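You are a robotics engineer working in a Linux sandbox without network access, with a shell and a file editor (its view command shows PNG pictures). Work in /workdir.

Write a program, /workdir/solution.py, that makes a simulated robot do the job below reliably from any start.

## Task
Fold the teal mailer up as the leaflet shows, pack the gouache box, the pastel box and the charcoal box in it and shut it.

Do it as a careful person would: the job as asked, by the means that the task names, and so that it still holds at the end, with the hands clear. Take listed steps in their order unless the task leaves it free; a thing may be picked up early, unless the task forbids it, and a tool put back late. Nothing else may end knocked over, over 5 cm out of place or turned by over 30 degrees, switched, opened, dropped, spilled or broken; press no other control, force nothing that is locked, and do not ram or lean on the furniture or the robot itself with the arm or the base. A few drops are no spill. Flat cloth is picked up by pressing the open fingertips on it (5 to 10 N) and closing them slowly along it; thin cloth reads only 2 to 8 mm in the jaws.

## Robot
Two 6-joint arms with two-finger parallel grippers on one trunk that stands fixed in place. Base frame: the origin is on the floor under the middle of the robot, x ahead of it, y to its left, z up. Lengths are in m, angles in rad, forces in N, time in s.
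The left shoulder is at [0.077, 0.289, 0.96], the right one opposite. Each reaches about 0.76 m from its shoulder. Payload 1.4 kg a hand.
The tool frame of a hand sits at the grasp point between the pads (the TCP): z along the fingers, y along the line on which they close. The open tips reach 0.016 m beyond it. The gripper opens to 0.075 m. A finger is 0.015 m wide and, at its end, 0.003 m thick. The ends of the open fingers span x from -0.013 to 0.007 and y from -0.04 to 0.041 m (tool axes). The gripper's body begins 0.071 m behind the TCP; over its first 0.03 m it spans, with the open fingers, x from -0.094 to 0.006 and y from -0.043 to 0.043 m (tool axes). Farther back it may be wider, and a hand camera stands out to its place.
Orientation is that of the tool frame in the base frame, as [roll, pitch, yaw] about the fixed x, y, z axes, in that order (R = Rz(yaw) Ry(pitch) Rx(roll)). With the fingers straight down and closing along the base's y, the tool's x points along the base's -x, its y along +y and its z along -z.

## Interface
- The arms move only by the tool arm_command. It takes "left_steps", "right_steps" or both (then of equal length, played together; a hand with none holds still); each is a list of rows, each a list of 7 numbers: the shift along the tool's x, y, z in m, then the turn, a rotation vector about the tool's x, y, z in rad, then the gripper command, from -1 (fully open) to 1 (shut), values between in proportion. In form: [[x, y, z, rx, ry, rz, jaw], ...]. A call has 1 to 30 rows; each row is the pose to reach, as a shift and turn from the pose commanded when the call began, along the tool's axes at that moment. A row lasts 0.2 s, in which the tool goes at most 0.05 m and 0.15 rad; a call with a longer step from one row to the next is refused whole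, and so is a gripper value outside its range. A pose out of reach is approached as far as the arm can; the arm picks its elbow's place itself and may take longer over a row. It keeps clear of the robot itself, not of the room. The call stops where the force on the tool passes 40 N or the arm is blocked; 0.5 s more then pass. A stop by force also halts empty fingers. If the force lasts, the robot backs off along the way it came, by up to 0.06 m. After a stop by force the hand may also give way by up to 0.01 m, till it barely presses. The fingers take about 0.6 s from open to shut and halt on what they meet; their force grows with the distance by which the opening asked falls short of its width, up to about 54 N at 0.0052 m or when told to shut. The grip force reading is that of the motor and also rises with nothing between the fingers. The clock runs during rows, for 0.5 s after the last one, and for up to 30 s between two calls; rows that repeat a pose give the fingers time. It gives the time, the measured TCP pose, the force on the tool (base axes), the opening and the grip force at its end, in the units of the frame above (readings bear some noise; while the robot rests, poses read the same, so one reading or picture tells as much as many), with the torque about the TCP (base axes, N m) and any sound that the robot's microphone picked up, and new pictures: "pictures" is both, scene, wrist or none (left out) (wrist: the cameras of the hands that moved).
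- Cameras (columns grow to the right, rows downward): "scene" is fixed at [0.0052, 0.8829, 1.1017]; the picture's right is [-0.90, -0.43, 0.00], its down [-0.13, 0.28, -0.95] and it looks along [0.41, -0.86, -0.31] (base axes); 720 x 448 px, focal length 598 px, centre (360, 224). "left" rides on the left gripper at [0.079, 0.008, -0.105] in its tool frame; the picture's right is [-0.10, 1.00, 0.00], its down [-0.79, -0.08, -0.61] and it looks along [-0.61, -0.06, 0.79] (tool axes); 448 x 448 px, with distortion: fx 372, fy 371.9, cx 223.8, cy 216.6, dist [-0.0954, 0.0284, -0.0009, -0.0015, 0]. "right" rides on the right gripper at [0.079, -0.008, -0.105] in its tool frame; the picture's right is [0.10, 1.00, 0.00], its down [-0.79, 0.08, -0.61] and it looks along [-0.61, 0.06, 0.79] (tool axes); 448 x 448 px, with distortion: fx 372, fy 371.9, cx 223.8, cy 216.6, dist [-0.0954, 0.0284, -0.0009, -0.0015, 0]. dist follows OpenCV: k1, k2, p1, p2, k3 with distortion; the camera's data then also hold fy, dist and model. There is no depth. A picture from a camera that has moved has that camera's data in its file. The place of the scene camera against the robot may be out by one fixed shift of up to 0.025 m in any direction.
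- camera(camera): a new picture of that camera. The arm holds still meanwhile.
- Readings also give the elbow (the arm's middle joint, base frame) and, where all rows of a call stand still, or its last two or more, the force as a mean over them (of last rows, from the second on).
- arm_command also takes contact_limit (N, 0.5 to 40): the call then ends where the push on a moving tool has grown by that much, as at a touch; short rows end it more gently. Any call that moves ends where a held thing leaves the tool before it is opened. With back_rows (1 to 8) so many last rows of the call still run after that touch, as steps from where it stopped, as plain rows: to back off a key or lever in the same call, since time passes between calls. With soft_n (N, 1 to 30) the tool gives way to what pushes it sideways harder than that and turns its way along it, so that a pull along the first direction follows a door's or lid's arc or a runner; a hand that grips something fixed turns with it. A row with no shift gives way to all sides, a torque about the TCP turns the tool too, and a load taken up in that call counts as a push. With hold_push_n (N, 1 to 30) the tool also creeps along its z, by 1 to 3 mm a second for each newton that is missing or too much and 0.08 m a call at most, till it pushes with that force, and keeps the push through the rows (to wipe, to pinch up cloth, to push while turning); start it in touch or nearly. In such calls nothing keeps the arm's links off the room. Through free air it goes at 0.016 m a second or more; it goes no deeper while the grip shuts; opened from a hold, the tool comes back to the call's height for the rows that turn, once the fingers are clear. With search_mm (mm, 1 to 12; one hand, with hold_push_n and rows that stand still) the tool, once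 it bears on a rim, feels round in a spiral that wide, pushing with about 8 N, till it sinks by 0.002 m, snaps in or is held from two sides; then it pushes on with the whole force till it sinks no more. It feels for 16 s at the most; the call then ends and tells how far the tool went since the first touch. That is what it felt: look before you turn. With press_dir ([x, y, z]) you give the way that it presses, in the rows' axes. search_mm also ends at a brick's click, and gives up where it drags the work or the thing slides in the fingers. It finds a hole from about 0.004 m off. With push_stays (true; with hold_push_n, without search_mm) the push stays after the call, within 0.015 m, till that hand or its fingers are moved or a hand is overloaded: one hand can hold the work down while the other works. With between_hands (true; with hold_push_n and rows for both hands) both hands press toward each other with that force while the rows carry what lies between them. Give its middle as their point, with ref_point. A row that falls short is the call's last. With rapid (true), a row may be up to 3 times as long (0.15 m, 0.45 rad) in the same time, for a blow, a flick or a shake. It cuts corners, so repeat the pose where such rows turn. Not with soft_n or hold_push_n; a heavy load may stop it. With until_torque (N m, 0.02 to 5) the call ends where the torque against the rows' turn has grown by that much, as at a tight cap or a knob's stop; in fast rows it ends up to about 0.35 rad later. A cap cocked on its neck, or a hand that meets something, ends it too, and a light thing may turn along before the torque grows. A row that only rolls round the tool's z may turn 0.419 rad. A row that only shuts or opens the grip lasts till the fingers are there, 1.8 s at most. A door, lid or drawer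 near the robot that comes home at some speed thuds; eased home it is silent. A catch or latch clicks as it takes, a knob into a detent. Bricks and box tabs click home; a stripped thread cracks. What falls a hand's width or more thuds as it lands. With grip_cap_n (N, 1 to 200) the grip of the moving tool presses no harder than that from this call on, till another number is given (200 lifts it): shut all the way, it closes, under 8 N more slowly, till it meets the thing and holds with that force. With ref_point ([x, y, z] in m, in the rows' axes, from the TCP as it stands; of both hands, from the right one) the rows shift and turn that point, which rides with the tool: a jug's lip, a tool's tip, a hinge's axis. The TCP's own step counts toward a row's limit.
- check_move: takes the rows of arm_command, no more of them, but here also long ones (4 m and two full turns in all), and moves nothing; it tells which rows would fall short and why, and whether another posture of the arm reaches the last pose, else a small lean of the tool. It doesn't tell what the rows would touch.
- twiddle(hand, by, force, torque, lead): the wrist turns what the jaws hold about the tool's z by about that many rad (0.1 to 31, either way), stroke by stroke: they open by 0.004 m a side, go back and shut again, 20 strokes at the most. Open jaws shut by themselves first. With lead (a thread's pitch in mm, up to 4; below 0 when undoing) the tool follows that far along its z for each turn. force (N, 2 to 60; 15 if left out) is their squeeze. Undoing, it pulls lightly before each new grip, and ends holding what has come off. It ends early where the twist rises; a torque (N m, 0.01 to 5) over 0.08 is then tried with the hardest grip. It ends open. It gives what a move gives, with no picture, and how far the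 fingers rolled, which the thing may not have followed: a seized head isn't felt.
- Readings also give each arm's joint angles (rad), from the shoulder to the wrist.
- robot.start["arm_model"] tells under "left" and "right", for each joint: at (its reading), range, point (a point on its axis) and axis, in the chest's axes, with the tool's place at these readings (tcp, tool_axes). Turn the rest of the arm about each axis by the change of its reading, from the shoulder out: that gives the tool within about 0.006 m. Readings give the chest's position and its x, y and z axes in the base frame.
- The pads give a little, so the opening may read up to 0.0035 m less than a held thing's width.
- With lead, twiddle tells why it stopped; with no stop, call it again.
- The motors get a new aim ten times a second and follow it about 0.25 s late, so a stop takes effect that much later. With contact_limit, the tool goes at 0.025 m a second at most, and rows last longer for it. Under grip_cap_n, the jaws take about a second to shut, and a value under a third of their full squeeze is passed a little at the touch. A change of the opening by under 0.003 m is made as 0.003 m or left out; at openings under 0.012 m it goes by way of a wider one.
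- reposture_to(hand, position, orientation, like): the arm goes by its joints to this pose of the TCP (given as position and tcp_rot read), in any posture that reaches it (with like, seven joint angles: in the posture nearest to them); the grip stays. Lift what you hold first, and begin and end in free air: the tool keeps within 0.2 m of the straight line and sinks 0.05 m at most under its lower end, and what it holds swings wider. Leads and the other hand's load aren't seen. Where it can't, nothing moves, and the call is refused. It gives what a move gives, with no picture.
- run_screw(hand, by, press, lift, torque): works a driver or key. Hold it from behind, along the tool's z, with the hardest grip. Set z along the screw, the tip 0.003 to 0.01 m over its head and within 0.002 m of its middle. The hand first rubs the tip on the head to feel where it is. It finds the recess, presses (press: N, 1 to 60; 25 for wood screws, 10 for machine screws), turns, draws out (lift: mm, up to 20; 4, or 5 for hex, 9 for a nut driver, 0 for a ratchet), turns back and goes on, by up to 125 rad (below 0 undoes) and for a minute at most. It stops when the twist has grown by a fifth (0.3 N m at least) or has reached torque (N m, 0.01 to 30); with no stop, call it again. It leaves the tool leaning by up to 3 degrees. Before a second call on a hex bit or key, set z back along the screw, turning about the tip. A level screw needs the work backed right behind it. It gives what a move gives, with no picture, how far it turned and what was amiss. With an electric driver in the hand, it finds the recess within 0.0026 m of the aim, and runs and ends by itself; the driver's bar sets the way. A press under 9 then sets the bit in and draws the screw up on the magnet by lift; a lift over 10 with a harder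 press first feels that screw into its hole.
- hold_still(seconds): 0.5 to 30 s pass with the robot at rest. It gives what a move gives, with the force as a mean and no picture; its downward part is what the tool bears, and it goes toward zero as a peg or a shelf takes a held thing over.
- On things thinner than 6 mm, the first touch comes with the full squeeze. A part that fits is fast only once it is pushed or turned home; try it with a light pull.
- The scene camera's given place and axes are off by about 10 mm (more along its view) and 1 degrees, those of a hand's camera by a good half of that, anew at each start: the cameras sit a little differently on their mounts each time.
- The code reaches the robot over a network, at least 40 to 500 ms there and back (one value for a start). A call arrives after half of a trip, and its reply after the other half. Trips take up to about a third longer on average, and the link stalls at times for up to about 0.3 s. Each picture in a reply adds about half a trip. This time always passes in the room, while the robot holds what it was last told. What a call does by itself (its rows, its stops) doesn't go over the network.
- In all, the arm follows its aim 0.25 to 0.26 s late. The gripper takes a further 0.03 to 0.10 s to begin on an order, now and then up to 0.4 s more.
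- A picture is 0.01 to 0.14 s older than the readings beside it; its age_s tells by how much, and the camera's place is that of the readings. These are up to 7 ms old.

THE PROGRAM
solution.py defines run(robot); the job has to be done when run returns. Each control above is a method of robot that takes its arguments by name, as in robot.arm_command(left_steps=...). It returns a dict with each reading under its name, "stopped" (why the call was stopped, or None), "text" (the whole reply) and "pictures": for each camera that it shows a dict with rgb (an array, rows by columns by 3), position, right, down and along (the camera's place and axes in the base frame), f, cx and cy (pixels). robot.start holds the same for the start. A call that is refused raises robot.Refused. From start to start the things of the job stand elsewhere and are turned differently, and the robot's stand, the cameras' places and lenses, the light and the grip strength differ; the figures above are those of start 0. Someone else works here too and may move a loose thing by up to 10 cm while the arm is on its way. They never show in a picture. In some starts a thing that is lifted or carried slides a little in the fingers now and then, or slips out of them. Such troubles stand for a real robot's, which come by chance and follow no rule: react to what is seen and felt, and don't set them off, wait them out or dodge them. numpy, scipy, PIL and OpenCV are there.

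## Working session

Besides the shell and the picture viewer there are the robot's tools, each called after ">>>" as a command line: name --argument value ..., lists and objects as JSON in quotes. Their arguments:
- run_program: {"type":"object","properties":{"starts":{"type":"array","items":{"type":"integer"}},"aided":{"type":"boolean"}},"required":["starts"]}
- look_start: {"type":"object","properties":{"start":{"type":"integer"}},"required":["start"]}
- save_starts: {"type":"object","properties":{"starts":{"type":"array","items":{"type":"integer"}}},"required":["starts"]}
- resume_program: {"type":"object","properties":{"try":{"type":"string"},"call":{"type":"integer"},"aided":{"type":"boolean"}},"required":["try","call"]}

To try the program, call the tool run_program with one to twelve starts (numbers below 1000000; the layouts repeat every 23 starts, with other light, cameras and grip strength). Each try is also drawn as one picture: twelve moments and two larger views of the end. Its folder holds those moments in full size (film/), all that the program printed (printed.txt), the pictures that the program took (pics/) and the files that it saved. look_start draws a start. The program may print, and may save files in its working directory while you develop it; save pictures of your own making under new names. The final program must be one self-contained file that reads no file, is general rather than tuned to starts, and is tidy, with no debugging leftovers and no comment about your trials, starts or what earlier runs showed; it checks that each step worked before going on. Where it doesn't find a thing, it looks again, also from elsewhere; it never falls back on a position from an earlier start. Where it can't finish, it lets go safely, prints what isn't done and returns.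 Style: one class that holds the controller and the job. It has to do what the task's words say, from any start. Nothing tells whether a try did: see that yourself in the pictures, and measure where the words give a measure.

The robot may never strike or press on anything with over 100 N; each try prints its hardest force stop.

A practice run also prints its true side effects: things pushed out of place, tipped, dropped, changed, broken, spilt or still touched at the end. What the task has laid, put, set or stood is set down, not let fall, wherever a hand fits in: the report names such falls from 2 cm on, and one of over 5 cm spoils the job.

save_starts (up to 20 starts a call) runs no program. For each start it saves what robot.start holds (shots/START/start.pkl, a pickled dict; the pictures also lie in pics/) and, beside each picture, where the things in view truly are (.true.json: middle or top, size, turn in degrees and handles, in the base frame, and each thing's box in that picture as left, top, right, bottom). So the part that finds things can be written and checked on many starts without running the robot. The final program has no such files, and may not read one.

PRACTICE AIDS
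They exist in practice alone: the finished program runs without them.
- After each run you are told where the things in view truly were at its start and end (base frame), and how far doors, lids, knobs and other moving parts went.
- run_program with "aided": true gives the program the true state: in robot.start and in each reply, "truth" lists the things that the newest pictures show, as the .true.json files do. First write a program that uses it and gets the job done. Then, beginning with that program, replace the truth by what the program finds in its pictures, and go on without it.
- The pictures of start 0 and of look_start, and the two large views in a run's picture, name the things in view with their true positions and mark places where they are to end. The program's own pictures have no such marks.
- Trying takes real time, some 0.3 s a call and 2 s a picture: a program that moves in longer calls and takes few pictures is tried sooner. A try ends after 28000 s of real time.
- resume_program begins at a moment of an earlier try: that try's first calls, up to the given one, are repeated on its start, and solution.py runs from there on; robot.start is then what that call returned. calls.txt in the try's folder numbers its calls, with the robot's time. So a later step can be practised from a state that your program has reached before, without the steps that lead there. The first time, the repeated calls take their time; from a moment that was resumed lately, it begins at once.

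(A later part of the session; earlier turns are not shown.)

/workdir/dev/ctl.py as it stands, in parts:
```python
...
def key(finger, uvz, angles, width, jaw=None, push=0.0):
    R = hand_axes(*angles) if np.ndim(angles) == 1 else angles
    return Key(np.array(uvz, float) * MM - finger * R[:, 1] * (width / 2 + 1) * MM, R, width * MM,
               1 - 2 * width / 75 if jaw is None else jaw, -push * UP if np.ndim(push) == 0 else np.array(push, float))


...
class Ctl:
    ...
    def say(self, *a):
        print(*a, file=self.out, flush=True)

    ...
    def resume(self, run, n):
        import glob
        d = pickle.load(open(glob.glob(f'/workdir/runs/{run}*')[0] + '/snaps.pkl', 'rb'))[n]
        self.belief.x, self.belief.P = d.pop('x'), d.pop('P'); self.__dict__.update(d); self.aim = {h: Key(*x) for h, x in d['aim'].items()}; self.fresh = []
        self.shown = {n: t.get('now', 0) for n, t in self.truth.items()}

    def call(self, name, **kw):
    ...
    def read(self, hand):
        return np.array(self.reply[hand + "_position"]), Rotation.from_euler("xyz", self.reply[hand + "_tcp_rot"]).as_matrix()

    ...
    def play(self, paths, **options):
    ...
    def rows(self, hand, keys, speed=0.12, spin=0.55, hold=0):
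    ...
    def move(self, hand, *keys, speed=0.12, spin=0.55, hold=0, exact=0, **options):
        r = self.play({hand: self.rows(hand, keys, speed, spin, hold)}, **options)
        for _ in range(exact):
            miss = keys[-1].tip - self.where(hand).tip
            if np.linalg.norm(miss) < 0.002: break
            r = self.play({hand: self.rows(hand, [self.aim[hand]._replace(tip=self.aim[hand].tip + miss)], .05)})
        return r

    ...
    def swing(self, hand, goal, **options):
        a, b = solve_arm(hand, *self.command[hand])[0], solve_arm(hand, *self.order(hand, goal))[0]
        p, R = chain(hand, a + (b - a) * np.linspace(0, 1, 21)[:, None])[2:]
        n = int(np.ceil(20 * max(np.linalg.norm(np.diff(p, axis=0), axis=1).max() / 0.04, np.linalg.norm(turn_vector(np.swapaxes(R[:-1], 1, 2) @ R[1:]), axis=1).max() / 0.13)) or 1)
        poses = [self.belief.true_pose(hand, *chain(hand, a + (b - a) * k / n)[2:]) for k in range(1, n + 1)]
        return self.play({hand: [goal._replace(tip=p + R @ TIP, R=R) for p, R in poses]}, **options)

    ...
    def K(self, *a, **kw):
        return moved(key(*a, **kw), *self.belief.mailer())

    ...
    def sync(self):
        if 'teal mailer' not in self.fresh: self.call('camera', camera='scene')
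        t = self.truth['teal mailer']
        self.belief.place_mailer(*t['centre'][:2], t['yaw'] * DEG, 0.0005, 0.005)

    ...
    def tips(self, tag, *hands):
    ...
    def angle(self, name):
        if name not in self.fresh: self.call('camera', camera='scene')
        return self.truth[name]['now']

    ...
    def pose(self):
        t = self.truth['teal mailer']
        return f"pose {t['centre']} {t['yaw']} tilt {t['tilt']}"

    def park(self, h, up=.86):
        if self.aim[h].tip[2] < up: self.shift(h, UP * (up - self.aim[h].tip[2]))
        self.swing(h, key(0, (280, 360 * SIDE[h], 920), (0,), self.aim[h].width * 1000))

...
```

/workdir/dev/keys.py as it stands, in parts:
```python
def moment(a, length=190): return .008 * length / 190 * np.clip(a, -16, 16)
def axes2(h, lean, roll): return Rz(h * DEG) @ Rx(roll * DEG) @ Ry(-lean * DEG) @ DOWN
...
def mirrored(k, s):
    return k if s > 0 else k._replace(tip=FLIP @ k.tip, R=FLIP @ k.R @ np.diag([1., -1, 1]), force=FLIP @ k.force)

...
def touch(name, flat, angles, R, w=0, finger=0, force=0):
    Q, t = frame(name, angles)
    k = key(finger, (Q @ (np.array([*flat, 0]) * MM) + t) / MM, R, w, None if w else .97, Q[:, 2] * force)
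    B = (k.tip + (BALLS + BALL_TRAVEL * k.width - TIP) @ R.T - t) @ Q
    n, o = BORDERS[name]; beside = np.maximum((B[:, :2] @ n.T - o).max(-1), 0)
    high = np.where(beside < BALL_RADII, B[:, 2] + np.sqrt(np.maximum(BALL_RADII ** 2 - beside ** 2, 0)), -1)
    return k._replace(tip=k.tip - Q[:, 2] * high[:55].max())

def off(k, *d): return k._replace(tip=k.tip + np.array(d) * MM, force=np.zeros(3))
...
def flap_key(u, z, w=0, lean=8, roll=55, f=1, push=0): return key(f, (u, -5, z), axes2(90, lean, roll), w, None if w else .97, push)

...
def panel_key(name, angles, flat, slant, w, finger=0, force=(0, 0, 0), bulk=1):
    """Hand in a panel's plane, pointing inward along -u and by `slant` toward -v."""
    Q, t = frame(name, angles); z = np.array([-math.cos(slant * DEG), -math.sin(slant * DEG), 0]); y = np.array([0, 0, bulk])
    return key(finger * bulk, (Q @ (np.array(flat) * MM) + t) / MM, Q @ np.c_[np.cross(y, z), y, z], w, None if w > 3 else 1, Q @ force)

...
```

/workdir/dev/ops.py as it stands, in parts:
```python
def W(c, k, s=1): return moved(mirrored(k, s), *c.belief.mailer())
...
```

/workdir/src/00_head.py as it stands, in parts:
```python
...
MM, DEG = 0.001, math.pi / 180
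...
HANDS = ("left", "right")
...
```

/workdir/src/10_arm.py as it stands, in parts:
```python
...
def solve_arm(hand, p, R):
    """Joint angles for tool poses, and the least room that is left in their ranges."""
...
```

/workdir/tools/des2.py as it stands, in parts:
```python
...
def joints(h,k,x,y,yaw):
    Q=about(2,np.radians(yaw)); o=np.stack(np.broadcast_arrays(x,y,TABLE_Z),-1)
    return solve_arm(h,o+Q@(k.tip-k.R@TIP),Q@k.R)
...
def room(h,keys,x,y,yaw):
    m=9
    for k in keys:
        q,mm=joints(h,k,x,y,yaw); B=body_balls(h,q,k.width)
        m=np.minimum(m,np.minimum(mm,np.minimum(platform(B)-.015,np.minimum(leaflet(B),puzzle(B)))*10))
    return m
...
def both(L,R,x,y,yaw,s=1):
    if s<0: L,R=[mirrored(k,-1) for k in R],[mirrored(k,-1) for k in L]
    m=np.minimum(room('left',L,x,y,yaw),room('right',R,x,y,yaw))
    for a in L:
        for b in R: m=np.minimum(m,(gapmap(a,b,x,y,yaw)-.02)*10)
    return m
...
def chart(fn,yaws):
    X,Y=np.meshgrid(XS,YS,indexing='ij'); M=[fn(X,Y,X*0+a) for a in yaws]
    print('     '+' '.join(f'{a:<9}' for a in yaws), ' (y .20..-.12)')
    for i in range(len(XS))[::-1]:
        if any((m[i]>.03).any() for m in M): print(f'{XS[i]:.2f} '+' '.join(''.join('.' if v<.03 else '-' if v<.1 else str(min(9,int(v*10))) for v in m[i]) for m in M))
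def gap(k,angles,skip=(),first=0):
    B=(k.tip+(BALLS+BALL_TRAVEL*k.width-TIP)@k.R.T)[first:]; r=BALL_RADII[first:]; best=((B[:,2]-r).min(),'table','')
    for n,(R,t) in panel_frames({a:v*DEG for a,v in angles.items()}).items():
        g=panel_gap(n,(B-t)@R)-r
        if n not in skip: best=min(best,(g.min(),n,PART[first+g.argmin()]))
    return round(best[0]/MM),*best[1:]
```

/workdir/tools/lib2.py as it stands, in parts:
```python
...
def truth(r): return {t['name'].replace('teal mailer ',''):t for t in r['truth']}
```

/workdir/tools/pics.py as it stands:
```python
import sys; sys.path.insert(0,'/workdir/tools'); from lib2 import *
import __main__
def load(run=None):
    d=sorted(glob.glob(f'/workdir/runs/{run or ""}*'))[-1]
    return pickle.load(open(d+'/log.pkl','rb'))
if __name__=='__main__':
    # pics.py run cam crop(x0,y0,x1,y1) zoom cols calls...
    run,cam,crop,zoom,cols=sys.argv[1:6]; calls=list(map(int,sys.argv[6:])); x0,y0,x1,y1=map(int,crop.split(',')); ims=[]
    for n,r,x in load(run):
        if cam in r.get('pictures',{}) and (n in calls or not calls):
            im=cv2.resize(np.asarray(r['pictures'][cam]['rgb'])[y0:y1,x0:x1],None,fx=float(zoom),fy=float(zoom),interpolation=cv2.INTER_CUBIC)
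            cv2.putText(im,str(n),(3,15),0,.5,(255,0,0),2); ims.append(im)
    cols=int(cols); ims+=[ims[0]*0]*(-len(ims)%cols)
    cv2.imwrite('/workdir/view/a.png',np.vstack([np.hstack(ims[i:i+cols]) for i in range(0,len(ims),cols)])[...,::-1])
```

>>> resume_program --try "046_start1" --call 323 --aided true

```text
start 1: the program ran to its end; ended at 613 s after 11 calls; force stops 0; side effects: none; picture: runs/047_start1/film.png
truly, at the start (base frame, m): teal mailer middle [0.419, 0.068, 0.741], turned -85.0 degrees; gouache box middle [0.509, -0.245, 0.748], turned -118.0 degrees; teal mailer inside top [0.423, 0.069, 0.743], turned -85.0 degrees; pastel box middle [0.284, -0.202, 0.748], turned 100.0 degrees; charcoal box middle [0.386, -0.265, 0.748], turned -82.0 degrees; teal mailer front wall middle [0.328, 0.06, 0.741], turned to 0.0 degrees (shut 90.0, open 0.0); teal mailer right inner wall middle [0.439, -0.136, 0.741], turned to 0.0 degrees (shut 90.0, open 0.0); teal mailer right front ear middle [0.34, -0.061, 0.741], turned to -0.0 degrees (shut 90.0, open 0.0); teal mailer right wall top middle [0.435, -0.1, 0.741], turned to 0.0 degrees (shut 90.0, open 0.0); teal mailer left front ear middle [0.317, 0.18, 0.741], turned to -0.0 degrees (shut 90.0, open 0.0); teal mailer right outer wall middle [0.432, -0.063, 0.741], turned to -0.0 degrees (shut 90.0, open 0.0); teal mailer left outer wall middle [0.407, 0.2, 0.741], turned to -0.0 degrees (shut 90.0, open 0.0); teal mailer right back ear middle [0.522, -0.044, 0.741], turned to 0.0 degrees (shut 90.0, open 0.0); teal mailer left wall top middle [0.404, 0.236, 0.741], turned to 0.0 degrees (shut 90.0, open 0.0); teal mailer back wall middle [0.512, 0.077, 0.741], turned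 to -0.0 degrees (shut 90.0, open 0.0); leaflet middle [0.694, -0.328, 0.873], turned -90.0 degrees
truly, at the end (base frame, m): teal mailer middle [0.42, 0.037, 0.741], turned -88.0 degrees; gouache box middle [0.509, -0.245, 0.748], turned -118.0 degrees; pastel box middle [0.284, -0.202, 0.748], turned 100.0 degrees; charcoal box middle [0.386, -0.265, 0.748], turned -82.0 degrees; violet segment middle [0.309, 0.479, 0.752], turned -101.0 degrees; green segment middle [0.379, 0.479, 0.752], turned 94.0 degrees; vermilion segment middle [0.311, 0.567, 0.753], turned 79.0 degrees; red segment middle [0.379, 0.567, 0.752], turned 93.0 degrees; orange triangle middle [0.485, 0.481, 0.752], turned 0.0 degrees; teal mailer left wall top middle [0.416, 0.132, 0.809], turned to 82.4 degrees (shut 90.0, open 0.0); teal mailer left outer wall middle [0.416, 0.135, 0.775], turned to 89.6 degrees (shut 90.0, open 0.0); teal mailer left lid wing middle [0.495, 0.152, 0.863], turned to -1.4 degrees (shut 90.0, open 0.0); teal mailer left inner wall middle [0.417, 0.128, 0.776], turned to 96.9 degrees (shut 90.0, open 0.0); violet triangle middle [0.485, 0.556, 0.752], turned 0.0 degrees; magenta segment middle [0.309, 0.655, 0.753], turned -82.0 degrees; blue segment middle [0.377, 0.655, 0.752], turned -84.0 degrees
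truly, parts that move: teal mailer front wall turns from 90 (shut) to 0 (open) degrees: 0 at the start, 0 to 89.3 on the way, 89.3 at the end; teal mailer right inner wall turns from 90 (shut) to 0 (open) degrees: 0 at the start, 0 to 0 on the way, 0 at the end; teal mailer right front ear turns from 90 (shut) to 0 (open) degrees: -0 at the start, -0 to -0 on the way, -0 at the end; teal mailer right wall top turns from 90 (shut) to 0 (open) degrees: 0 at the start, 0 to 93.7 on the way, 93.1 at the end; teal mailer left front ear turns from 90 (shut) to 0 (open) degrees: -0 at the start, -0 to -0 on the way, -0 at the end; teal mailer right outer wall turns from 90 (shut) to 0 (open) degrees: -0 at the start, -0 to 89.8 on the way, 89.6 at the end; teal mailer left outer wall turns from 90 (shut) to 0 (open) degrees: -0 at the start, -0 to 89.9 on the way, 89.6 at the end; teal mailer right back ear turns from 90 (shut) to 0 (open) degrees: 0 at the start, 0 to 0 on the way, 0 at the end
```

```bash
cd /workdir && cat $(ls -d runs/* | tail -1)/log.txt
```

```text
in #327 l:L-111,-6,26 R-79,-6,26 A90,22,-0 w29.9 g0 F0,1,0 | 0,0,1 y0 t0 
grip #328 l:L-102,-6,26 R-86,-6,26 A90,22,-0 w14.0 g0 F-4,-4,1 | 0,0,1 y0 t0 
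wipe4 #329 l:L-100,-5,26 R-89,-5,26 A90,22,-0 w9.2 g9 F-0,-2,7 | 0,0,2 y0 t0 lwt=72 
   heard click, click 330
wipe8 #330 l:L-100,-6,16 R-89,-6,16 A90,22,0 w9.4 g5 F2,0,8 | 0,0,1 y0 t0 fw=89 liw=98 lwt=82 
wipe14 #331 l:L-102,-13,2 R-90,-13,2 A90,20,0 w9.4 g5 F2,2,8 | -1,-4,1 y0 t0 
end #334 | 0,0,1 y0 t0 
{'front wall': 89.3, 'right inner wall': 86.2, 'right front ear': 89.5, 'right wall top': 93.1, 'left front ear': 89.6, 'right outer wall': 89.6, 'left outer wall': 89.6, 'right back ear': 89.5, 'left wall top': 82.4, 'back wall': 89.9, 'left inner wall': 98.4, 'left back ear': 89.6, 'lid': -20.1, 'left lid wing': -1.4, 'right lid wing': -1.4, 'tuck flap': 13.6}
```

```bash
cd /workdir
cat > dev/e34.py <<'E'
BL = [(np.array([.724, -.328, .87]), 0., np.array([.1, .21, .135]))]
TRAY = {'front': 90, 'back': 90, 'lid': -21, 'tuck': 14, **{f'{a} {b}': 90 for a in HANDS for b in ('front ear', 'back ear', 'outer', 'top', 'inner')}}
def pack(c, name, z0):
    h = 'right'; t = c.truth[name]; x, y, _ = t['centre']; size = np.array(t['size']) / MM
    G = lambda z, w, head, jaw=None: key(0, (x / MM, y / MM, 740 + z), (head,), w, jaw)
    head = max((t['yaw'], t['yaw'] + 180), key=lambda a: solve_arm(h, G(4, 75, a).tip, G(4, 75, a).R)[1])
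    c.swing(h, G(60, 75, head)); c.move(h, G(4, 75, head), exact=1); f0 = c.call('hold_still', seconds=.5)
    c.move(h, G(4, size[1], head, 1), hold=3, grip_cap_n=20); w = c.reply['right_gripper_width'] / MM; c.say(name, 'w', w, c.reply['right_grasp_force'])
    c.move(h, G(110, w, head, 1)); f1 = c.call('hold_still', seconds=.5); c.say(f0['right_ft_force'], f1['right_ft_force'])
    P = lambda z, w, jaw=None, push=0: c.K(0, (0, 2, z), (180,), w, jaw, push)
    c.move(h, P(110, w, 1)); c.move(h, P(z0 + 14, w, 1), exact=1); c.tips('in', h)
    c.move(h, P(z0 + 4, w, 1, 3), speed=.03, hold=1, pictures='scene'); c.tips('down', h)
    c.move(h, P(z0 + 4, w + 9), hold=2, grip_cap_n=200); c.move(h, P(110, w + 9), pictures='wrist'); c.say(c.truth[name]); c.sync()

def exp(c):
    c.resume('047', 334); c.blocks = BL; c.S = dict(TRAY); c.sync()
    for name, z in (('gouache box', 3), ('pastel box', 20), ('charcoal box', 37)): pack(c, name, z)
    c.park('right'); c.sync(); c.tips('end')
E
./mk dev/keys.py dev/ops.py dev/plan.py dev/e34.py
```

```text
(no output)
```

>>> resume_program --try "047_start1" --call 334 --aided true

```text
start 1: the program ran to its end; ended at 626 s after 7 calls; force stops 0; side effects: gouache box is still touched; picture: runs/048_start1/film.png
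truly, at the start (base frame, m): teal mailer middle [0.419, 0.068, 0.741], turned -85.0 degrees; gouache box middle [0.509, -0.245, 0.748], turned -118.0 degrees; teal mailer inside top [0.423, 0.069, 0.743], turned -85.0 degrees; pastel box middle [0.284, -0.202, 0.748], turned 100.0 degrees; charcoal box middle [0.386, -0.265, 0.748], turned -82.0 degrees; teal mailer front wall middle [0.328, 0.06, 0.741], turned to 0.0 degrees (shut 90.0, open 0.0); teal mailer right inner wall middle [0.439, -0.136, 0.741], turned to 0.0 degrees (shut 90.0, open 0.0); teal mailer right front ear middle [0.34, -0.061, 0.741], turned to -0.0 degrees (shut 90.0, open 0.0); teal mailer right wall top middle [0.435, -0.1, 0.741], turned to 0.0 degrees (shut 90.0, open 0.0); teal mailer left front ear middle [0.317, 0.18, 0.741], turned to -0.0 degrees (shut 90.0, open 0.0); teal mailer right outer wall middle [0.432, -0.063, 0.741], turned to -0.0 degrees (shut 90.0, open 0.0); teal mailer left outer wall middle [0.407, 0.2, 0.741], turned to -0.0 degrees (shut 90.0, open 0.0); teal mailer right back ear middle [0.522, -0.044, 0.741], turned to 0.0 degrees (shut 90.0, open 0.0); teal mailer left wall top middle [0.404, 0.236, 0.741], turned to 0.0 degrees (shut 90.0, open 0.0); teal mailer back wall middle [0.512, 0.077, 0.741], turned to -0.0 degrees (shut 90.0, open 0.0); leaflet middle [0.694, -0.328, 0.873], turned -90.0 degrees
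truly, at the end (base frame, m): teal mailer middle [0.42, 0.037, 0.741], turned -88.0 degrees; gouache box middle [0.508, -0.246, 0.845], turned -118.0 degrees; teal mailer inside top [0.424, 0.037, 0.743], turned -88.0 degrees; pastel box middle [0.284, -0.202, 0.748], turned 100.0 degrees; charcoal box middle [0.386, -0.265, 0.748], turned -82.0 degrees; teal mailer right lid wing middle [0.505, -0.071, 0.863], turned to -1.4 degrees (shut 90.0, open 0.0); leaflet middle [0.694, -0.328, 0.873], turned -90.0 degrees; teal mailer right wall top middle [0.424, -0.058, 0.808], turned to 93.1 degrees (shut 90.0, open 0.0); teal mailer right back ear middle [0.457, -0.057, 0.774], turned to 89.5 degrees (shut 90.0, open 0.0); teal mailer right outer wall middle [0.425, -0.061, 0.775], turned to 89.6 degrees (shut 90.0, open 0.0); violet segment middle [0.309, 0.479, 0.752], turned -101.0 degrees; teal mailer right inner wall middle [0.424, -0.054, 0.775], turned to 86.3 degrees (shut 90.0, open 0.0); green segment middle [0.379, 0.479, 0.752], turned 94.0 degrees; vermilion segment middle [0.311, 0.567, 0.753], turned 79.0 degrees; teal mailer lid middle [0.499, 0.04, 0.862], turned to -20.1 degrees (shut 90.0, open 0.0); red segment middle [0.379, 0.567, 0.752], turned 93.0 degrees
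truly, parts that move: teal mailer front wall turns from 90 (shut) to 0 (open) degrees: 0 at the start, 0 to 89.3 on the way, 89.3 at the end; teal mailer right inner wall turns from 90 (shut) to 0 (open) degrees: 0 at the start, 0 to 86.3 on the way, 86.3 at the end; teal mailer right front ear turns from 90 (shut) to 0 (open) degrees: -0 at the start, -0 to -0 on the way, -0 at the end; teal mailer right wall top turns from 90 (shut) to 0 (open) degrees: 0 at the start, 0 to 93.1 on the way, 93.1 at the end; teal mailer left front ear turns from 90 (shut) to 0 (open) degrees: -0 at the start, -0 to 89.6 on the way, 89.5 at the end; teal mailer right outer wall turns from 90 (shut) to 0 (open) degrees: -0 at the start, -0 to 89.6 on the way, 89.6 at the end; teal mailer left outer wall turns from 90 (shut) to 0 (open) degrees: -0 at the start, -0 to 89.9 on the way, 89.6 at the end; teal mailer right back ear turns from 90 (shut) to 0 (open) degrees: 0 at the start, 0 to 89.5 on the way, 89.5 at the end
EXC
```

```bash
cd /workdir && cat $(ls -d runs/* | tail -1)/log.txt; python3 tools/pics.py 048 right 0,0,448,448 1 3
```

```text
gouache box w 49.7 16.2
[-1.3, -0.2, 0.6] [0.0, 0.3, -1.7]
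in exp
    for name, z in (('gouache box', 3), ('pastel box', 20), ('charcoal box', 37)): pack(c, name, z)
                                                                                   ~~~~^^^^^^^^^^^^
  File "solution.py", line 895, in pack
    c.move(h, P(110, w, 1)); c.move(h, P(z0 + 14, w, 1), exact=1); c.tips('in', h)
    ~~~~~~^^^^^^^^^^^^^^^^^
  File "solution.py", line 615, in move
    r = self.play({hand: self.rows(hand, keys, speed, spin, hold)}, **options)
  File "solution.py", line 569, in play
    poses = {h: [self.order(h, k) for k in rows] for h, rows in paths.items()}
                 ~~~~~~~~~~^^^^^^
  File "solution.py", line 563, in order
    if m < 0: raise RuntimeError(f'{hand} out of reach {q} {m}')
              ^^^^^^^^^^^^^^^^^^^^^^^^^^^^^^^^^^^^^^^^^^^^^^^^^^
RuntimeError: right out of reach [ 0.828  1.281 -1.331 -0.009  0.023  0.773] -0.042795369235576475
Traceback (most recent call last):
  File "/workdir/tools/pics.py", line 13, in <module>
    cols=int(cols); ims+=[ims[0]*0]*(-len(ims)%cols)
                          ~~~^^^
IndexError: list index out of range
```

View /workdir/view/a.png

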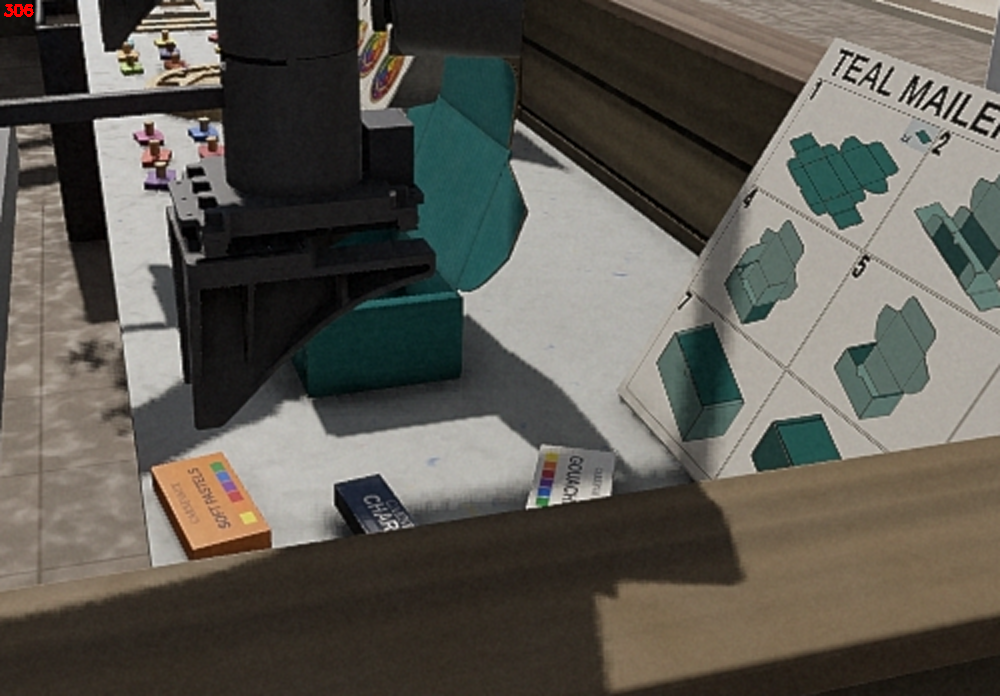

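```bash
cd /workdir && sed -i 's/(head,), w, jaw/(head, 15), w, jaw/; s/(180,), w, jaw, push/(180, 15), w, jaw, push/' dev/e34.py && ./mk dev/keys.py dev/ops.py dev/plan.py dev/e34.py
```

```text
(no output)
```

>>> resume_program --try "047_start1" --call 334 --aided true

```text
start 1: the program ran to its end; ended at 692 s after 42 calls; force stops 0; side effects: none; picture: runs/049_start1/film.png
truly, at the start (base frame, m): teal mailer middle [0.419, 0.068, 0.741], turned -85.0 degrees; gouache box middle [0.509, -0.245, 0.748], turned -118.0 degrees; teal mailer inside top [0.423, 0.069, 0.743], turned -85.0 degrees; pastel box middle [0.284, -0.202, 0.748], turned 100.0 degrees; charcoal box middle [0.386, -0.265, 0.748], turned -82.0 degrees; teal mailer front wall middle [0.328, 0.06, 0.741], turned to 0.0 degrees (shut 90.0, open 0.0); teal mailer right inner wall middle [0.439, -0.136, 0.741], turned to 0.0 degrees (shut 90.0, open 0.0); teal mailer right front ear middle [0.34, -0.061, 0.741], turned to -0.0 degrees (shut 90.0, open 0.0); teal mailer right wall top middle [0.435, -0.1, 0.741], turned to 0.0 degrees (shut 90.0, open 0.0); teal mailer left front ear middle [0.317, 0.18, 0.741], turned to -0.0 degrees (shut 90.0, open 0.0); teal mailer right outer wall middle [0.432, -0.063, 0.741], turned to -0.0 degrees (shut 90.0, open 0.0); teal mailer left outer wall middle [0.407, 0.2, 0.741], turned to -0.0 degrees (shut 90.0, open 0.0); teal mailer right back ear middle [0.522, -0.044, 0.741], turned to 0.0 degrees (shut 90.0, open 0.0); teal mailer left wall top middle [0.404, 0.236, 0.741], turned to 0.0 degrees (shut 90.0, open 0.0); teal mailer back wall middle [0.512, 0.077, 0.741], turned to -0.0 degrees (shut 90.0, open 0.0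); leaflet middle [0.694, -0.328, 0.873], turned -90.0 degrees
truly, at the end (base frame, m): teal mailer middle [0.424, 0.04, 0.741], turned -85.0 degrees; teal mailer inside top [0.428, 0.04, 0.743], turned -85.0 degrees; charcoal box middle [0.386, -0.265, 0.748], turned -82.0 degrees; violet segment middle [0.309, 0.479, 0.752], turned -101.0 degrees; vermilion segment middle [0.311, 0.567, 0.753], turned 79.0 degrees; red segment middle [0.379, 0.567, 0.752], turned 93.0 degrees; teal mailer left wall top middle [0.415, 0.135, 0.809], turned to 82.4 degrees (shut 90.0, open 0.0); teal mailer left front ear middle [0.382, 0.132, 0.774], turned to 89.5 degrees (shut 90.0, open 0.0); teal mailer left outer wall middle [0.415, 0.138, 0.775], turned to 89.6 degrees (shut 90.0, open 0.0); teal mailer left lid wing middle [0.493, 0.158, 0.863], turned to -1.4 degrees (shut 90.0, open 0.0); teal mailer left inner wall middle [0.416, 0.131, 0.776], turned to 96.9 degrees (shut 90.0, open 0.0); magenta segment middle [0.309, 0.655, 0.753], turned -82.0 degrees; blue segment middle [0.377, 0.655, 0.752], turned -84.0 degrees; teal mailer front wall middle [0.364, 0.035, 0.775], turned to 89.3 degrees (shut 90.0, open 0.0); teal mailer right outer wall middle [0.432, -0.058, 0.775], turned to 89.6 degrees (shut 90.0, open 0.0); teal mailer right lid wing middle [0.513, -0.065, 0.863], turned to -1.0 degrees (shut 90.0, open 0.0)
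truly, parts that move: teal mailer front wall turns from 90 (shut) to 0 (open) degrees: 0 at the start, 0 to 89.3 on the way, 89.3 at the end; teal mailer right inner wall turns from 90 (shut) to 0 (open) degrees: 0 at the start, 0 to 0 on the way, 0 at the end; teal mailer right front ear turns from 90 (shut) to 0 (open) degrees: -0 at the start, -0 to -0 on the way, -0 at the end; teal mailer right wall top turns from 90 (shut) to 0 (open) degrees: 0 at the start, 0 to 93.1 on the way, 93.1 at the end; teal mailer left front ear turns from 90 (shut) to 0 (open) degrees: -0 at the start, -0 to 89.5 on the way, 89.5 at the end; teal mailer right outer wall turns from 90 (shut) to 0 (open) degrees: -0 at the start, -0 to 89.6 on the way, 89.6 at the end; teal mailer left outer wall turns from 90 (shut) to 0 (open) degrees: -0 at the start, -0 to 89.6 on the way, 89.6 at the end; teal mailer right back ear turns from 90 (shut) to 0 (open) degrees: 0 at the start, 0 to 0 on the way, 0 at the end
```

```bash
cd /workdir && cat $(ls -d runs/* | tail -1)/log.txt; python3 tools/pics.py 049 right 0,0,448,448 1 3
```

```text
gouache box w 57.0 0.0
[0.7, 0.3, 0.6] [0.3, 0.5, -1.0]
in #344 r:L-0,-25,16 R-1,27,16 A180,15,0 w49.7 g17 F-1,1,2 | -3,4,1 y3 t0 liw=97 
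down #345 r:L3,-26,8 R3,25,7 A180,15,1 w49.7 g17 F-4,5,3 | -3,4,1 y3 t0 
{'name': 'gouache box', 'centre': [0.42, 0.034, 0.751], 'size': [0.085, 0.05, 0.017], 'yaw': -88.0, 'tilt': 0, 'foot_top_z': [0.743, 0.76]}
pastel box w 47.6 16.6
[0.6, -0.2, 0.7] [0.9, 0.5, -1.1]
in #355 r:L-1,-23,34 R-1,26,33 A-180,15,0 w47.6 g17 F3,-3,2 | 0,0,1 y0 t0 
down #356 r:L2,-25,23 R2,24,23 A180,15,1 w47.6 g17 F-0,-1,3 | 0,0,1 y0 t0 
{'name': 'pastel box', 'centre': [0.425, 0.038, 0.768], 'size': [0.1, 0.048, 0.017], 'yaw': 95.0, 'tilt': 0, 'foot_top_z': [0.76, 0.777]}
route right 4 28
charcoal box w 56.800000000000004 0.1
[0.1, 0.0, -0.1] [0.3, 0.5, -1.0]
in #371 r:1,1,48 A180,15,0 w0.0 g0 F-1,2,-0 | 0,0,1 y0 t0 
down #372 r:3,-2,37 A180,14,1 w0.0 g0 F5,-6,2 | 0,0,1 y0 t0 
{'name': 'charcoal box', 'centre': [0.386, -0.265, 0.748], 'size': [0.125, 0.032, 0.016], 'yaw': -82.0, 'tilt': 0, 'foot_top_z': [0.74, 0.756]}
route right 3 18
end #376 | 0,0,1 y0 t0 
```

```bash
cd /workdir && python3 - <<'E'
import re
s=open('dev/e34.py').read()
s=s.replace("hold=3, grip_cap_n=20); w =","hold=9, grip_cap_n=20); w =")
s=s.split('def exp')[0]
open('dev/pack.py','w').write(s)
E
cat > dev/e35.py <<'E'
def exp(c):
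    c.resume('049', 376); c.blocks = BL; c.S = dict(TRAY); c.sync()
    pack(c, 'charcoal box', 37)
    c.park('right'); c.sync(); c.tips('end')
E
./mk dev/keys.py dev/ops.py dev/plan.py dev/pack.py dev/e35.py
cat > tools/d10.py <<'E'
from des2 import *
TRAY = {'front': 90, 'back': 90, 'lid': -21, 'tuck': 14, **{f'{a} {b}': 90 for a in HANDS for b in ('front ear', 'back ear', 'outer', 'top', 'inner')}}
def TK(l, t, w, slant, bulk, u, v=275): return panel_key('tuck', {'back': 90, 'lid': l, 'tuck': t}, (u, v, 1.5), slant, w, bulk=bulk)
for bulk in (1,-1):
  for slant in (45,60,75,90):
    for u in (20,-20):
      K=[TK(l,t,3,slant,bulk,u) for l,t in ((-15,45),(-15,70),(-18,95),(-20,115))]
      print(bulk,slant,u,[round(float(room('right',[k],.43,.04,-90)),2) for k in K],[gap(k,{**TRAY,'lid':-18,'tuck':t},('tuck',)) for k,t in zip(K[::3],(45,115))], np.round(joints('right',K[0],.43,.04,-90)[0],2),np.round(joints('right',K[-1],.43,.04,-90)[0],2))
E
cd tools && python3 d10.py
```

```text
1 45 20 [1.02, 0.85, 0.43, -0.08] [(37, 'lid', 'tip'), (24, 'lid', 'tip')] [ 0.6  0.4  0.1 -1.3  0.4  1. ] [ 0.7  0.8  0.7 -3.2  0.1  1.6]
1 45 -20 [1.03, 0.89, 0.49, 0.01] [(37, 'lid', 'tip'), (24, 'lid', 'tip')] [ 0.6  0.5 -0.  -1.3  0.4  1. ] [ 0.8  0.9  0.6 -3.1  0.   1.6]
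1 60 20 [0.89, 0.9, 0.55, -0.04] [(37, 'lid', 'tip'), (24, 'lid', 'tip')] [ 0.7  0.5 -0.1 -1.1  0.1  1. ] [ 0.8  0.9  0.6 -3.1 -0.3  1.6]
1 60 -20 [0.67, 0.94, 0.62, 0.05] [(37, 'lid', 'tip'), (24, 'lid', 'tip')] [ 0.7  0.6 -0.3 -1.   0.1  0.9] [ 0.9  0.9  0.5 -3.  -0.4  1.6]
1 75 20 [0.5, 0.99, 0.71, 0.03] [(37, 'lid', 'tip'), (24, 'lid', 'tip')] [ 0.8  0.7 -0.4 -0.8 -0.1  0.9] [ 0.9  0.9  0.5 -3.1 -0.7  1.7]
1 75 -20 [0.25, 1.03, 0.73, 0.13] [(37, 'lid', 'tip'), (24, 'lid', 'tip')] [ 0.8  0.8 -0.7 -0.7 -0.2  0.9] [ 1.   1.   0.3 -3.  -0.7  1.7]
1 90 20 [0.06, 0.83, 0.6, 0.12] [(37, 'lid', 'tip'), (24, 'lid', 'tip')] [ 0.8  1.  -1.  -0.3 -0.4  0.8] [ 1.   1.   0.2 -3.  -1.   1.7]
1 90 -20 [-0.22, 0.63, 0.56, 0.23] [(37, 'lid', 'tip'), (24, 'lid', 'tip')] [ 0.9  1.2 -1.3 -0.2 -0.4  0.8] [ 1.   1.1  0.1 -2.9 -1.   1.7]
-1 45 20 [0.1, 0.23, 0.39, 0.01] [(25, 'lid', 'finger'), (-2, 'right wing', 'root')] [ 0.4  0.5  0.2 -1.4  0.6 -1.9] [ 0.4  0.8  0.6 -3.1  0.4 -1.5]
-1 45 -20 [0.03, 0.19, 0.37, 0.07] [(17, 'lid', 'root'), (-2, 'right wing', 'root')] [ 0.5  0.6  0.1 -1.5  0.5 -2. ] [ 0.5  0.9  0.5 -3.   0.3 -1.5]
-1 60 20 [0.08, 0.2, 0.37, -0.08] [(31, 'lid', 'tip'), (18, 'lid', 'tip')] [ 0.5  0.4  0.1 -1.2  0.3 -2. ] [ 0.6  0.8  0.7 -3.2 -0.  -1.5]
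-1 60 -20 [0.01, 0.15, 0.35, -0.01] [(31, 'lid', 'tip'), (18, 'lid', 'tip')] [ 0.5  0.5  0.  -1.2  0.2 -2. ] [ 0.6  0.8  0.6 -3.1 -0.1 -1.5]
-1 75 20 [0.01, 0.12, 0.33, -0.11] [(34, 'lid', 'tip'), (21, 'lid', 'tip')] [ 0.6  0.5 -0.  -1.  -0.  -2. ] [ 0.7  0.8  0.7 -3.2 -0.4 -1.5]
-1 75 -20 [-0.05, 0.07, 0.31, -0.03] [(34, 'lid', 'tip'), (21, 'lid', 'tip')] [ 0.6  0.6 -0.2 -0.9 -0.1 -2.1] [ 0.8  0.9  0.6 -3.1 -0.5 -1.5]
-1 90 20 [-0.1, -0.01, 0.25, -0.1] [(37, 'lid', 'tip'), (24, 'lid', 'tip')] [ 0.7  0.6 -0.3 -0.7 -0.3 -2.2] [ 0.8  0.9  0.6 -3.2 -0.8 -1.5]
-1 90 -20 [-0.16, -0.07, 0.22, -0.02] [(37, 'lid', 'tip'), (24, 'lid', 'tip')] [ 0.7  0.7 -0.5 -0.6 -0.3 -2.2] [ 0.9  0.9  0.5 -3.1 -0.9 -1.5]
```

>>> resume_program --try "049_start1" --call 376 --aided true

```text
start 1: the program ran to its end; ended at 727 s after 15 calls; force stops 0; side effects: none; picture: runs/050_start1/film.png
truly, at the start (base frame, m): teal mailer middle [0.419, 0.068, 0.741], turned -85.0 degrees; gouache box middle [0.509, -0.245, 0.748], turned -118.0 degrees; teal mailer inside top [0.423, 0.069, 0.743], turned -85.0 degrees; pastel box middle [0.284, -0.202, 0.748], turned 100.0 degrees; charcoal box middle [0.386, -0.265, 0.748], turned -82.0 degrees; teal mailer front wall middle [0.328, 0.06, 0.741], turned to 0.0 degrees (shut 90.0, open 0.0); teal mailer right inner wall middle [0.439, -0.136, 0.741], turned to 0.0 degrees (shut 90.0, open 0.0); teal mailer right front ear middle [0.34, -0.061, 0.741], turned to -0.0 degrees (shut 90.0, open 0.0); teal mailer right wall top middle [0.435, -0.1, 0.741], turned to 0.0 degrees (shut 90.0, open 0.0); teal mailer left front ear middle [0.317, 0.18, 0.741], turned to -0.0 degrees (shut 90.0, open 0.0); teal mailer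 right outer wall middle [0.432, -0.063, 0.741], turned to -0.0 degrees (shut 90.0, open 0.0); teal mailer left outer wall middle [0.407, 0.2, 0.741], turned to -0.0 degrees (shut 90.0, open 0.0); teal mailer right back ear middle [0.522, -0.044, 0.741], turned to 0.0 degrees (shut 90.0, open 0.0); teal mailer left wall top middle [0.404, 0.236, 0.741], turned to 0.0 degrees (shut 90.0, open 0.0); teal mailer back wall middle [0.512, 0.077, 0.741], turned to -0.0 degrees (shut 90.0, open 0.0); leaflet middle [0.694, -0.328, 0.873], turned -90.0 degrees
truly, at the end (base frame, m): teal mailer middle [0.424, 0.04, 0.741], turned -85.0 degrees; teal mailer inside top [0.428, 0.04, 0.743], turned -85.0 degrees; violet segment middle [0.309, 0.479, 0.752], turned -101.0 degrees; vermilion segment middle [0.311, 0.567, 0.753], turned 79.0 degrees; red segment middle [0.379, 0.567, 0.752], turned 93.0 degrees; teal mailer left wall top middle [0.415, 0.135, 0.809], turned to 82.4 degrees (shut 90.0, open 0.0); teal mailer left front ear middle [0.382, 0.132, 0.774], turned to 89.5 degrees (shut 90.0, open 0.0); teal mailer left outer wall middle [0.415, 0.138, 0.775], turned to 89.6 degrees (shut 90.0, open 0.0); teal mailer left lid wing middle [0.493, 0.158, 0.863], turned to -1.4 degrees (shut 90.0, open 0.0); teal mailer left inner wall middle [0.416, 0.131, 0.776], turned to 96.9 degrees (shut 90.0, open 0.0); magenta segment middle [0.309, 0.655, 0.753], turned -82.0 degrees; blue segment middle [0.377, 0.655, 0.752], turned -84.0 degrees; teal mailer right wall top middle [0.432, -0.055, 0.808], turned to 93.1 degrees (shut 90.0, open 0.0); teal mailer front wall middle [0.364, 0.035, 0.775], turned to 89.3 degrees (shut 90.0, open 0.0); teal mailer right outer wall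 middle [0.432, -0.058, 0.775], turned to 89.6 degrees (shut 90.0, open 0.0); teal mailer right lid wing middle [0.513, -0.065, 0.863], turned to -1.0 degrees (shut 90.0, open 0.0)
truly, parts that move: teal mailer front wall turns from 90 (shut) to 0 (open) degrees: 0 at the start, 0 to 89.3 on the way, 89.3 at the end; teal mailer right inner wall turns from 90 (shut) to 0 (open) degrees: 0 at the start, 0 to 0 on the way, 0 at the end; teal mailer right front ear turns from 90 (shut) to 0 (open) degrees: -0 at the start, -0 to -0 on the way, -0 at the end; teal mailer right wall top turns from 90 (shut) to 0 (open) degrees: 0 at the start, 0 to 93.1 on the way, 93.1 at the end; teal mailer left front ear turns from 90 (shut) to 0 (open) degrees: -0 at the start, -0 to 89.5 on the way, 89.5 at the end; teal mailer right outer wall turns from 90 (shut) to 0 (open) degrees: -0 at the start, -0 to 89.6 on the way, 89.6 at the end; teal mailer left outer wall turns from 90 (shut) to 0 (open) degrees: -0 at the start, -0 to 89.6 on the way, 89.6 at the end; teal mailer right back ear turns from 90 (shut) to 0 (open) degrees: 0 at the start, 0 to 0 on the way, 0 at the end
```

```bash
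cd /workdir && cat $(ls -d runs/* | tail -1)/log.txt; python3 tools/pics.py 050 right 0,0,448,448 1 3
```

```text
charcoal box w 31.099999999999998 16.5
[0.0, -0.1, 0.6] [0.9, 0.2, -1.3]
in #386 r:L1,-14,52 R1,19,52 A180,15,-0 w31.1 g17 F0,-0,1 | 0,0,1 y0 t0 
down #387 r:L3,-17,41 R3,16,41 A180,15,0 w31.1 g17 F-1,-0,4 | 0,0,1 y0 t0 
{'name': 'charcoal box', 'centre': [0.426, 0.034, 0.785], 'size': [0.125, 0.032, 0.016], 'yaw': 95.0, 'tilt': 0, 'foot_top_z': [0.777, 0.793]}
route right 3 26
end #391 | 0,0,1 y0 t0 
```

```bash
cd /workdir && cat >> dev/keys.py <<'E'

def tuck_pinch(l, t, w, v=275, z=1.5, slant=65): return panel_key('tuck', {'back': 90, 'lid': l, 'tuck': t}, (0, v, z), slant, w)
def wing_key(l, w, lean=25, roll=50, force=1): return touch('right wing', (126, 198), {'back': 90, 'lid': l, 'right wing': w}, axes2(90, lean, roll), force=force * moment(w, 105) / .039 * (w > 0))
E
cat > tools/d10.py <<'E'
from des2 import *
TRAY = {'front': 90, 'back': 90, 'lid': -21, 'tuck': 14, **{f'{a} {b}': 90 for a in HANDS for b in ('front ear', 'back ear', 'outer', 'top', 'inner')}}
K=[tuck_pinch(-21,45,70,320,-20),tuck_pinch(-21,45,70,275,-20)]+[tuck_pinch(l,t,3) for l,t in ((-21,45),(-22,75),(-33,112),(-10,70),(12,62))]+[tuck_pinch(0,64,40,320)]
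print([round(float(room('right',[k],.43,.04,-90)),2) for k in K])
chart(lambda x,y,a: room('right',K,x,y,a),(-105,-90,-75))
for lean,roll in ((25,50),(10,50),(35,55),(25,65),(40,45)):
    S=((-8,-20),(-4,15),(0,45),(0,75),(0,100),(25,100),(48,100))
    K=[wing_key(l,w,lean,roll) for l,w in S]
    print(lean,roll,[round(float(both([mirrored(k,-1)],[k],.43,.04,-90)),2) for k in K],[gap(k,{**TRAY,'lid':l,'tuck':64,'right wing':w},first=24)[:2] for k,(l,w) in zip(K,S)])
E
cd tools && python3 d10.py
```

```text
[0.09, 0.17, 0.35, 0.95, 0.56, 0.91, 0.71, 0.91]
     -105      -90       -75        (y .20..-.12)
0.50 ......-12 .......-1 ........-
0.48 ......134 ......-23 .......12
0.46 .....1343 .....-233 ......123
0.44 ....13443 .....2333 .....1232
0.42 ....24433 ....13332 ....-2322
0.40 ...135432 ...-24322 ....13321
0.38 ...245432 ...144321 ...-3321-
0.36 ..-344322 ..-243221 ...24321.
0.34 ..1333321 ..133321- ..-3321-.
25 50 [0.77, 0.76, 0.77, 0.8, 0.83, 0.8, 0.71] [(0, 'right wing'), (0, 'right wing'), (4, 'right wing'), (11, 'right wing'), (15, 'right wing'), (14, 'right wing'), (13, 'right wing')]
10 50 [0.58, 0.68, 0.68, 0.69, 0.71, 0.71, 0.71] [(0, 'right wing'), (1, 'right wing'), (9, 'right wing'), (14, 'right wing'), (15, 'right wing'), (13, 'right wing'), (13, 'right wing')]
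35 55 [0.8, 0.77, 0.78, 0.73, 0.72, 0.58, 0.5] [(0, 'right wing'), (0, 'right wing'), (1, 'right wing'), (10, 'right wing'), (16, 'right wing'), (15, 'right wing'), (13, 'right wing')]
25 65 [0.54, 0.51, 0.52, 0.56, 0.59, 0.59, 0.59] [(0, 'right wing'), (1, 'right wing'), (6, 'right wing'), (15, 'right wing'), (19, 'right wing'), (18, 'right wing'), (17, 'right wing')]
40 45 [0.99, 0.9, 0.75, 0.69, 0.69, 0.55, 0.46] [(0, 'right wing'), (0, 'right wing'), (0, 'right wing'), (7, 'right wing'), (13, 'right wing'), (11, 'right wing'), (10, 'right wing')]
```

```bash
cd /workdir && cat >> dev/ops.py <<'E'

def fold_tuck(c):
    h = 'right'; l = c.angle('lid'); K = lambda *a: W(c, tuck_pinch(*a))
    c.swing(h, K(l, 50, 70, 315, -22)); c.move(h, K(l, 50, 70, 275, -22), exact=1, pictures='scene'); c.tips('over', h)
    c.move(h, K(l, 50, 40, 275, -18), K(l, 50, 6), speed=.04); c.move(h, K(l, 50, 3), hold=2, grip_cap_n=200, pictures='scene'); c.tips('pinched', h)
    for a, t in ((l - 2, 75), (l - 7, 95), (l - 12, 114)):
        c.move(h, K(a, t, 3), spin=.4, speed=.06, pictures='scene'); c.tips(f'tuck{t}', h)
    c.call('hold_still', seconds=4)
    c.move(h, K(l - 5, 90, 3), K(-10, 70, 3), K(0, 66, 3), K(10, 64, 3), speed=.06, pictures='scene'); c.tips('forward', h)
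    c.move(h, K(0, 64, 3), K(-3, 64, 3), speed=.06); c.move(h, K(-3, 64, 30), hold=1); c.move(h, K(-3, 64, 30, 325), pictures='scene'); c.tips('off', h)
    c.S.update(lid=c.angle('lid'), tuck=64)

def both(c, pairs, speed=.05, **kw):
    return c.play({h: c.rows(h, [W(c, k, s) for k in pairs], speed) for h, s in (('right', 1), ('left', -1))}, **kw)

def fold_wings(c):
    l = c.angle('lid')
    for h, s in (('right', 1), ('left', -1)):
        c.swing(h, W(c, off(wing_key(l, -25), 50, 0, 20), s))
    both(c, [wing_key(l, -25)], pictures='scene'); c.tips('behind', 'left', 'right')
    for a, w in ((l + 3, 15), (l + 6, 45), (l + 6, 75), (l + 4, 99), (15, 99), (30, 99), (45, 99)):
        both(c, [wing_key(a, w)], pictures='scene'); c.tips(f'wing {a:.0f} {w}', 'left', 'right')
    both(c, [off(wing_key(45, 99), 25, 0, 10), off(wing_key(45, 99), 60, 0, 30)], pictures='scene'); c.tips('off')
E
cat > dev/e36.py <<'E'
def exp(c):
    c.resume('050', 391); c.blocks = BL; c.S = dict(TRAY); c.sync()
    fold_tuck(c); c.sync(); c.tips('tucked'); fold_wings(c); c.say(c.pose())
E
./mk dev/keys.py dev/ops.py dev/plan.py dev/pack.py dev/e36.py
```

```text
(no output)
```

>>> resume_program --try "050_start1" --call 391 --aided true

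```text
start 1: the program ran to its end; ended at 785 s after 29 calls; force stops 0; side effects: none; picture: runs/051_start1/film.png
truly, at the start (base frame, m): teal mailer middle [0.419, 0.068, 0.741], turned -85.0 degrees; gouache box middle [0.509, -0.245, 0.748], turned -118.0 degrees; teal mailer inside top [0.423, 0.069, 0.743], turned -85.0 degrees; pastel box middle [0.284, -0.202, 0.748], turned 100.0 degrees; charcoal box middle [0.386, -0.265, 0.748], turned -82.0 degrees; teal mailer front wall middle [0.328, 0.06, 0.741], turned to 0.0 degrees (shut 90.0, open 0.0); teal mailer right inner wall middle [0.439, -0.136, 0.741], turned to 0.0 degrees (shut 90.0, open 0.0); teal mailer right front ear middle [0.34, -0.061, 0.741], turned to -0.0 degrees (shut 90.0, open 0.0); teal mailer right wall top middle [0.435, -0.1, 0.741], turned to 0.0 degrees (shut 90.0, open 0.0); teal mailer left front ear middle [0.317, 0.18, 0.741], turned to -0.0 degrees (shut 90.0, open 0.0); teal mailer right outer wall middle [0.432, -0.063, 0.741], turned to -0.0 degrees (shut 90.0, open 0.0); teal mailer left outer wall middle [0.407, 0.2, 0.741], turned to -0.0 degrees (shut 90.0, open 0.0); teal mailer right back ear middle [0.522, -0.044, 0.741], turned to 0.0 degrees (shut 90.0, open 0.0); teal mailer left wall top middle [0.404, 0.236, 0.741], turned to 0.0 degrees (shut 90.0, open 0.0); teal mailer back wall middle [0.512, 0.077, 0.741], turned to -0.0 degrees (shut 90.0, open 0.0); leaflet middle [0.694, -0.328, 0.873], turned -90.0 degrees
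truly, at the end (base frame, m): teal mailer middle [0.365, 0.036, 0.741], turned -85.0 degrees; gouache box middle [0.351, 0.027, 0.751], turned -86.0 degrees; pastel box middle [0.367, 0.033, 0.768], turned 98.0 degrees; charcoal box middle [0.352, 0.026, 0.785], turned 97.0 degrees; teal mailer right lid wing middle [0.426, -0.071, 0.866], turned to 1.5 degrees (shut 90.0, open 0.0); teal mailer left lid wing middle [0.407, 0.152, 0.866], turned to 1.5 degrees (shut 90.0, open 0.0); teal mailer left wall top middle [0.356, 0.131, 0.809], turned to 82.6 degrees (shut 90.0, open 0.0); teal mailer right wall top middle [0.373, -0.059, 0.808], turned to 92.7 degrees (shut 90.0, open 0.0); teal mailer left outer wall middle [0.356, 0.134, 0.775], turned to 89.6 degrees (shut 90.0, open 0.0); teal mailer right outer wall middle [0.373, -0.062, 0.775], turned to 89.6 degrees (shut 90.0, open 0.0); teal mailer left inner wall middle [0.357, 0.127, 0.776], turned to 96.7 degrees (shut 90.0, open 0.0); teal mailer lid middle [0.417, 0.041, 0.866], turned to 4.1 degrees (shut 90.0, open 0.0); teal mailer tuck flap middle [0.386, 0.038, 0.938], turned to 54.7 degrees (shut 90.0, open 0.0); teal mailer back wall middle [0.423, 0.041, 0.775], turned to 91.1 degrees (shut 90.0, open 0.0); teal mailer front wall middle [0.306, 0.031, 0.775], turned to 89.5 degrees (shut 90.0, open 0.0); green segment middle [0.379, 0.479, 0.752], turned 94.0 degrees
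truly, parts that move: teal mailer front wall turns from 90 (shut) to 0 (open) degrees: 0 at the start, 0 to 89.5 on the way, 89.5 at the end; teal mailer right inner wall turns from 90 (shut) to 0 (open) degrees: 0 at the start, 0 to 0 on the way, 0 at the end; teal mailer right front ear turns from 90 (shut) to 0 (open) degrees: -0 at the start, -0 to -0 on the way, -0 at the end; teal mailer right wall top turns from 90 (shut) to 0 (open) degrees: 0 at the start, 0 to 93.1 on the way, 92.7 at the end; teal mailer left front ear turns from 90 (shut) to 0 (open) degrees: -0 at the start, -0 to -0 on the way, -0 at the end; teal mailer right outer wall turns from 90 (shut) to 0 (open) degrees: -0 at the start, -0 to 89.6 on the way, 89.6 at the end; teal mailer left outer wall turns from 90 (shut) to 0 (open) degrees: -0 at the start, -0 to 89.6 on the way, 89.6 at the end; teal mailer right back ear turns from 90 (shut) to 0 (open) degrees: 0 at the start, 0 to 0 on the way, 0 at the end
```

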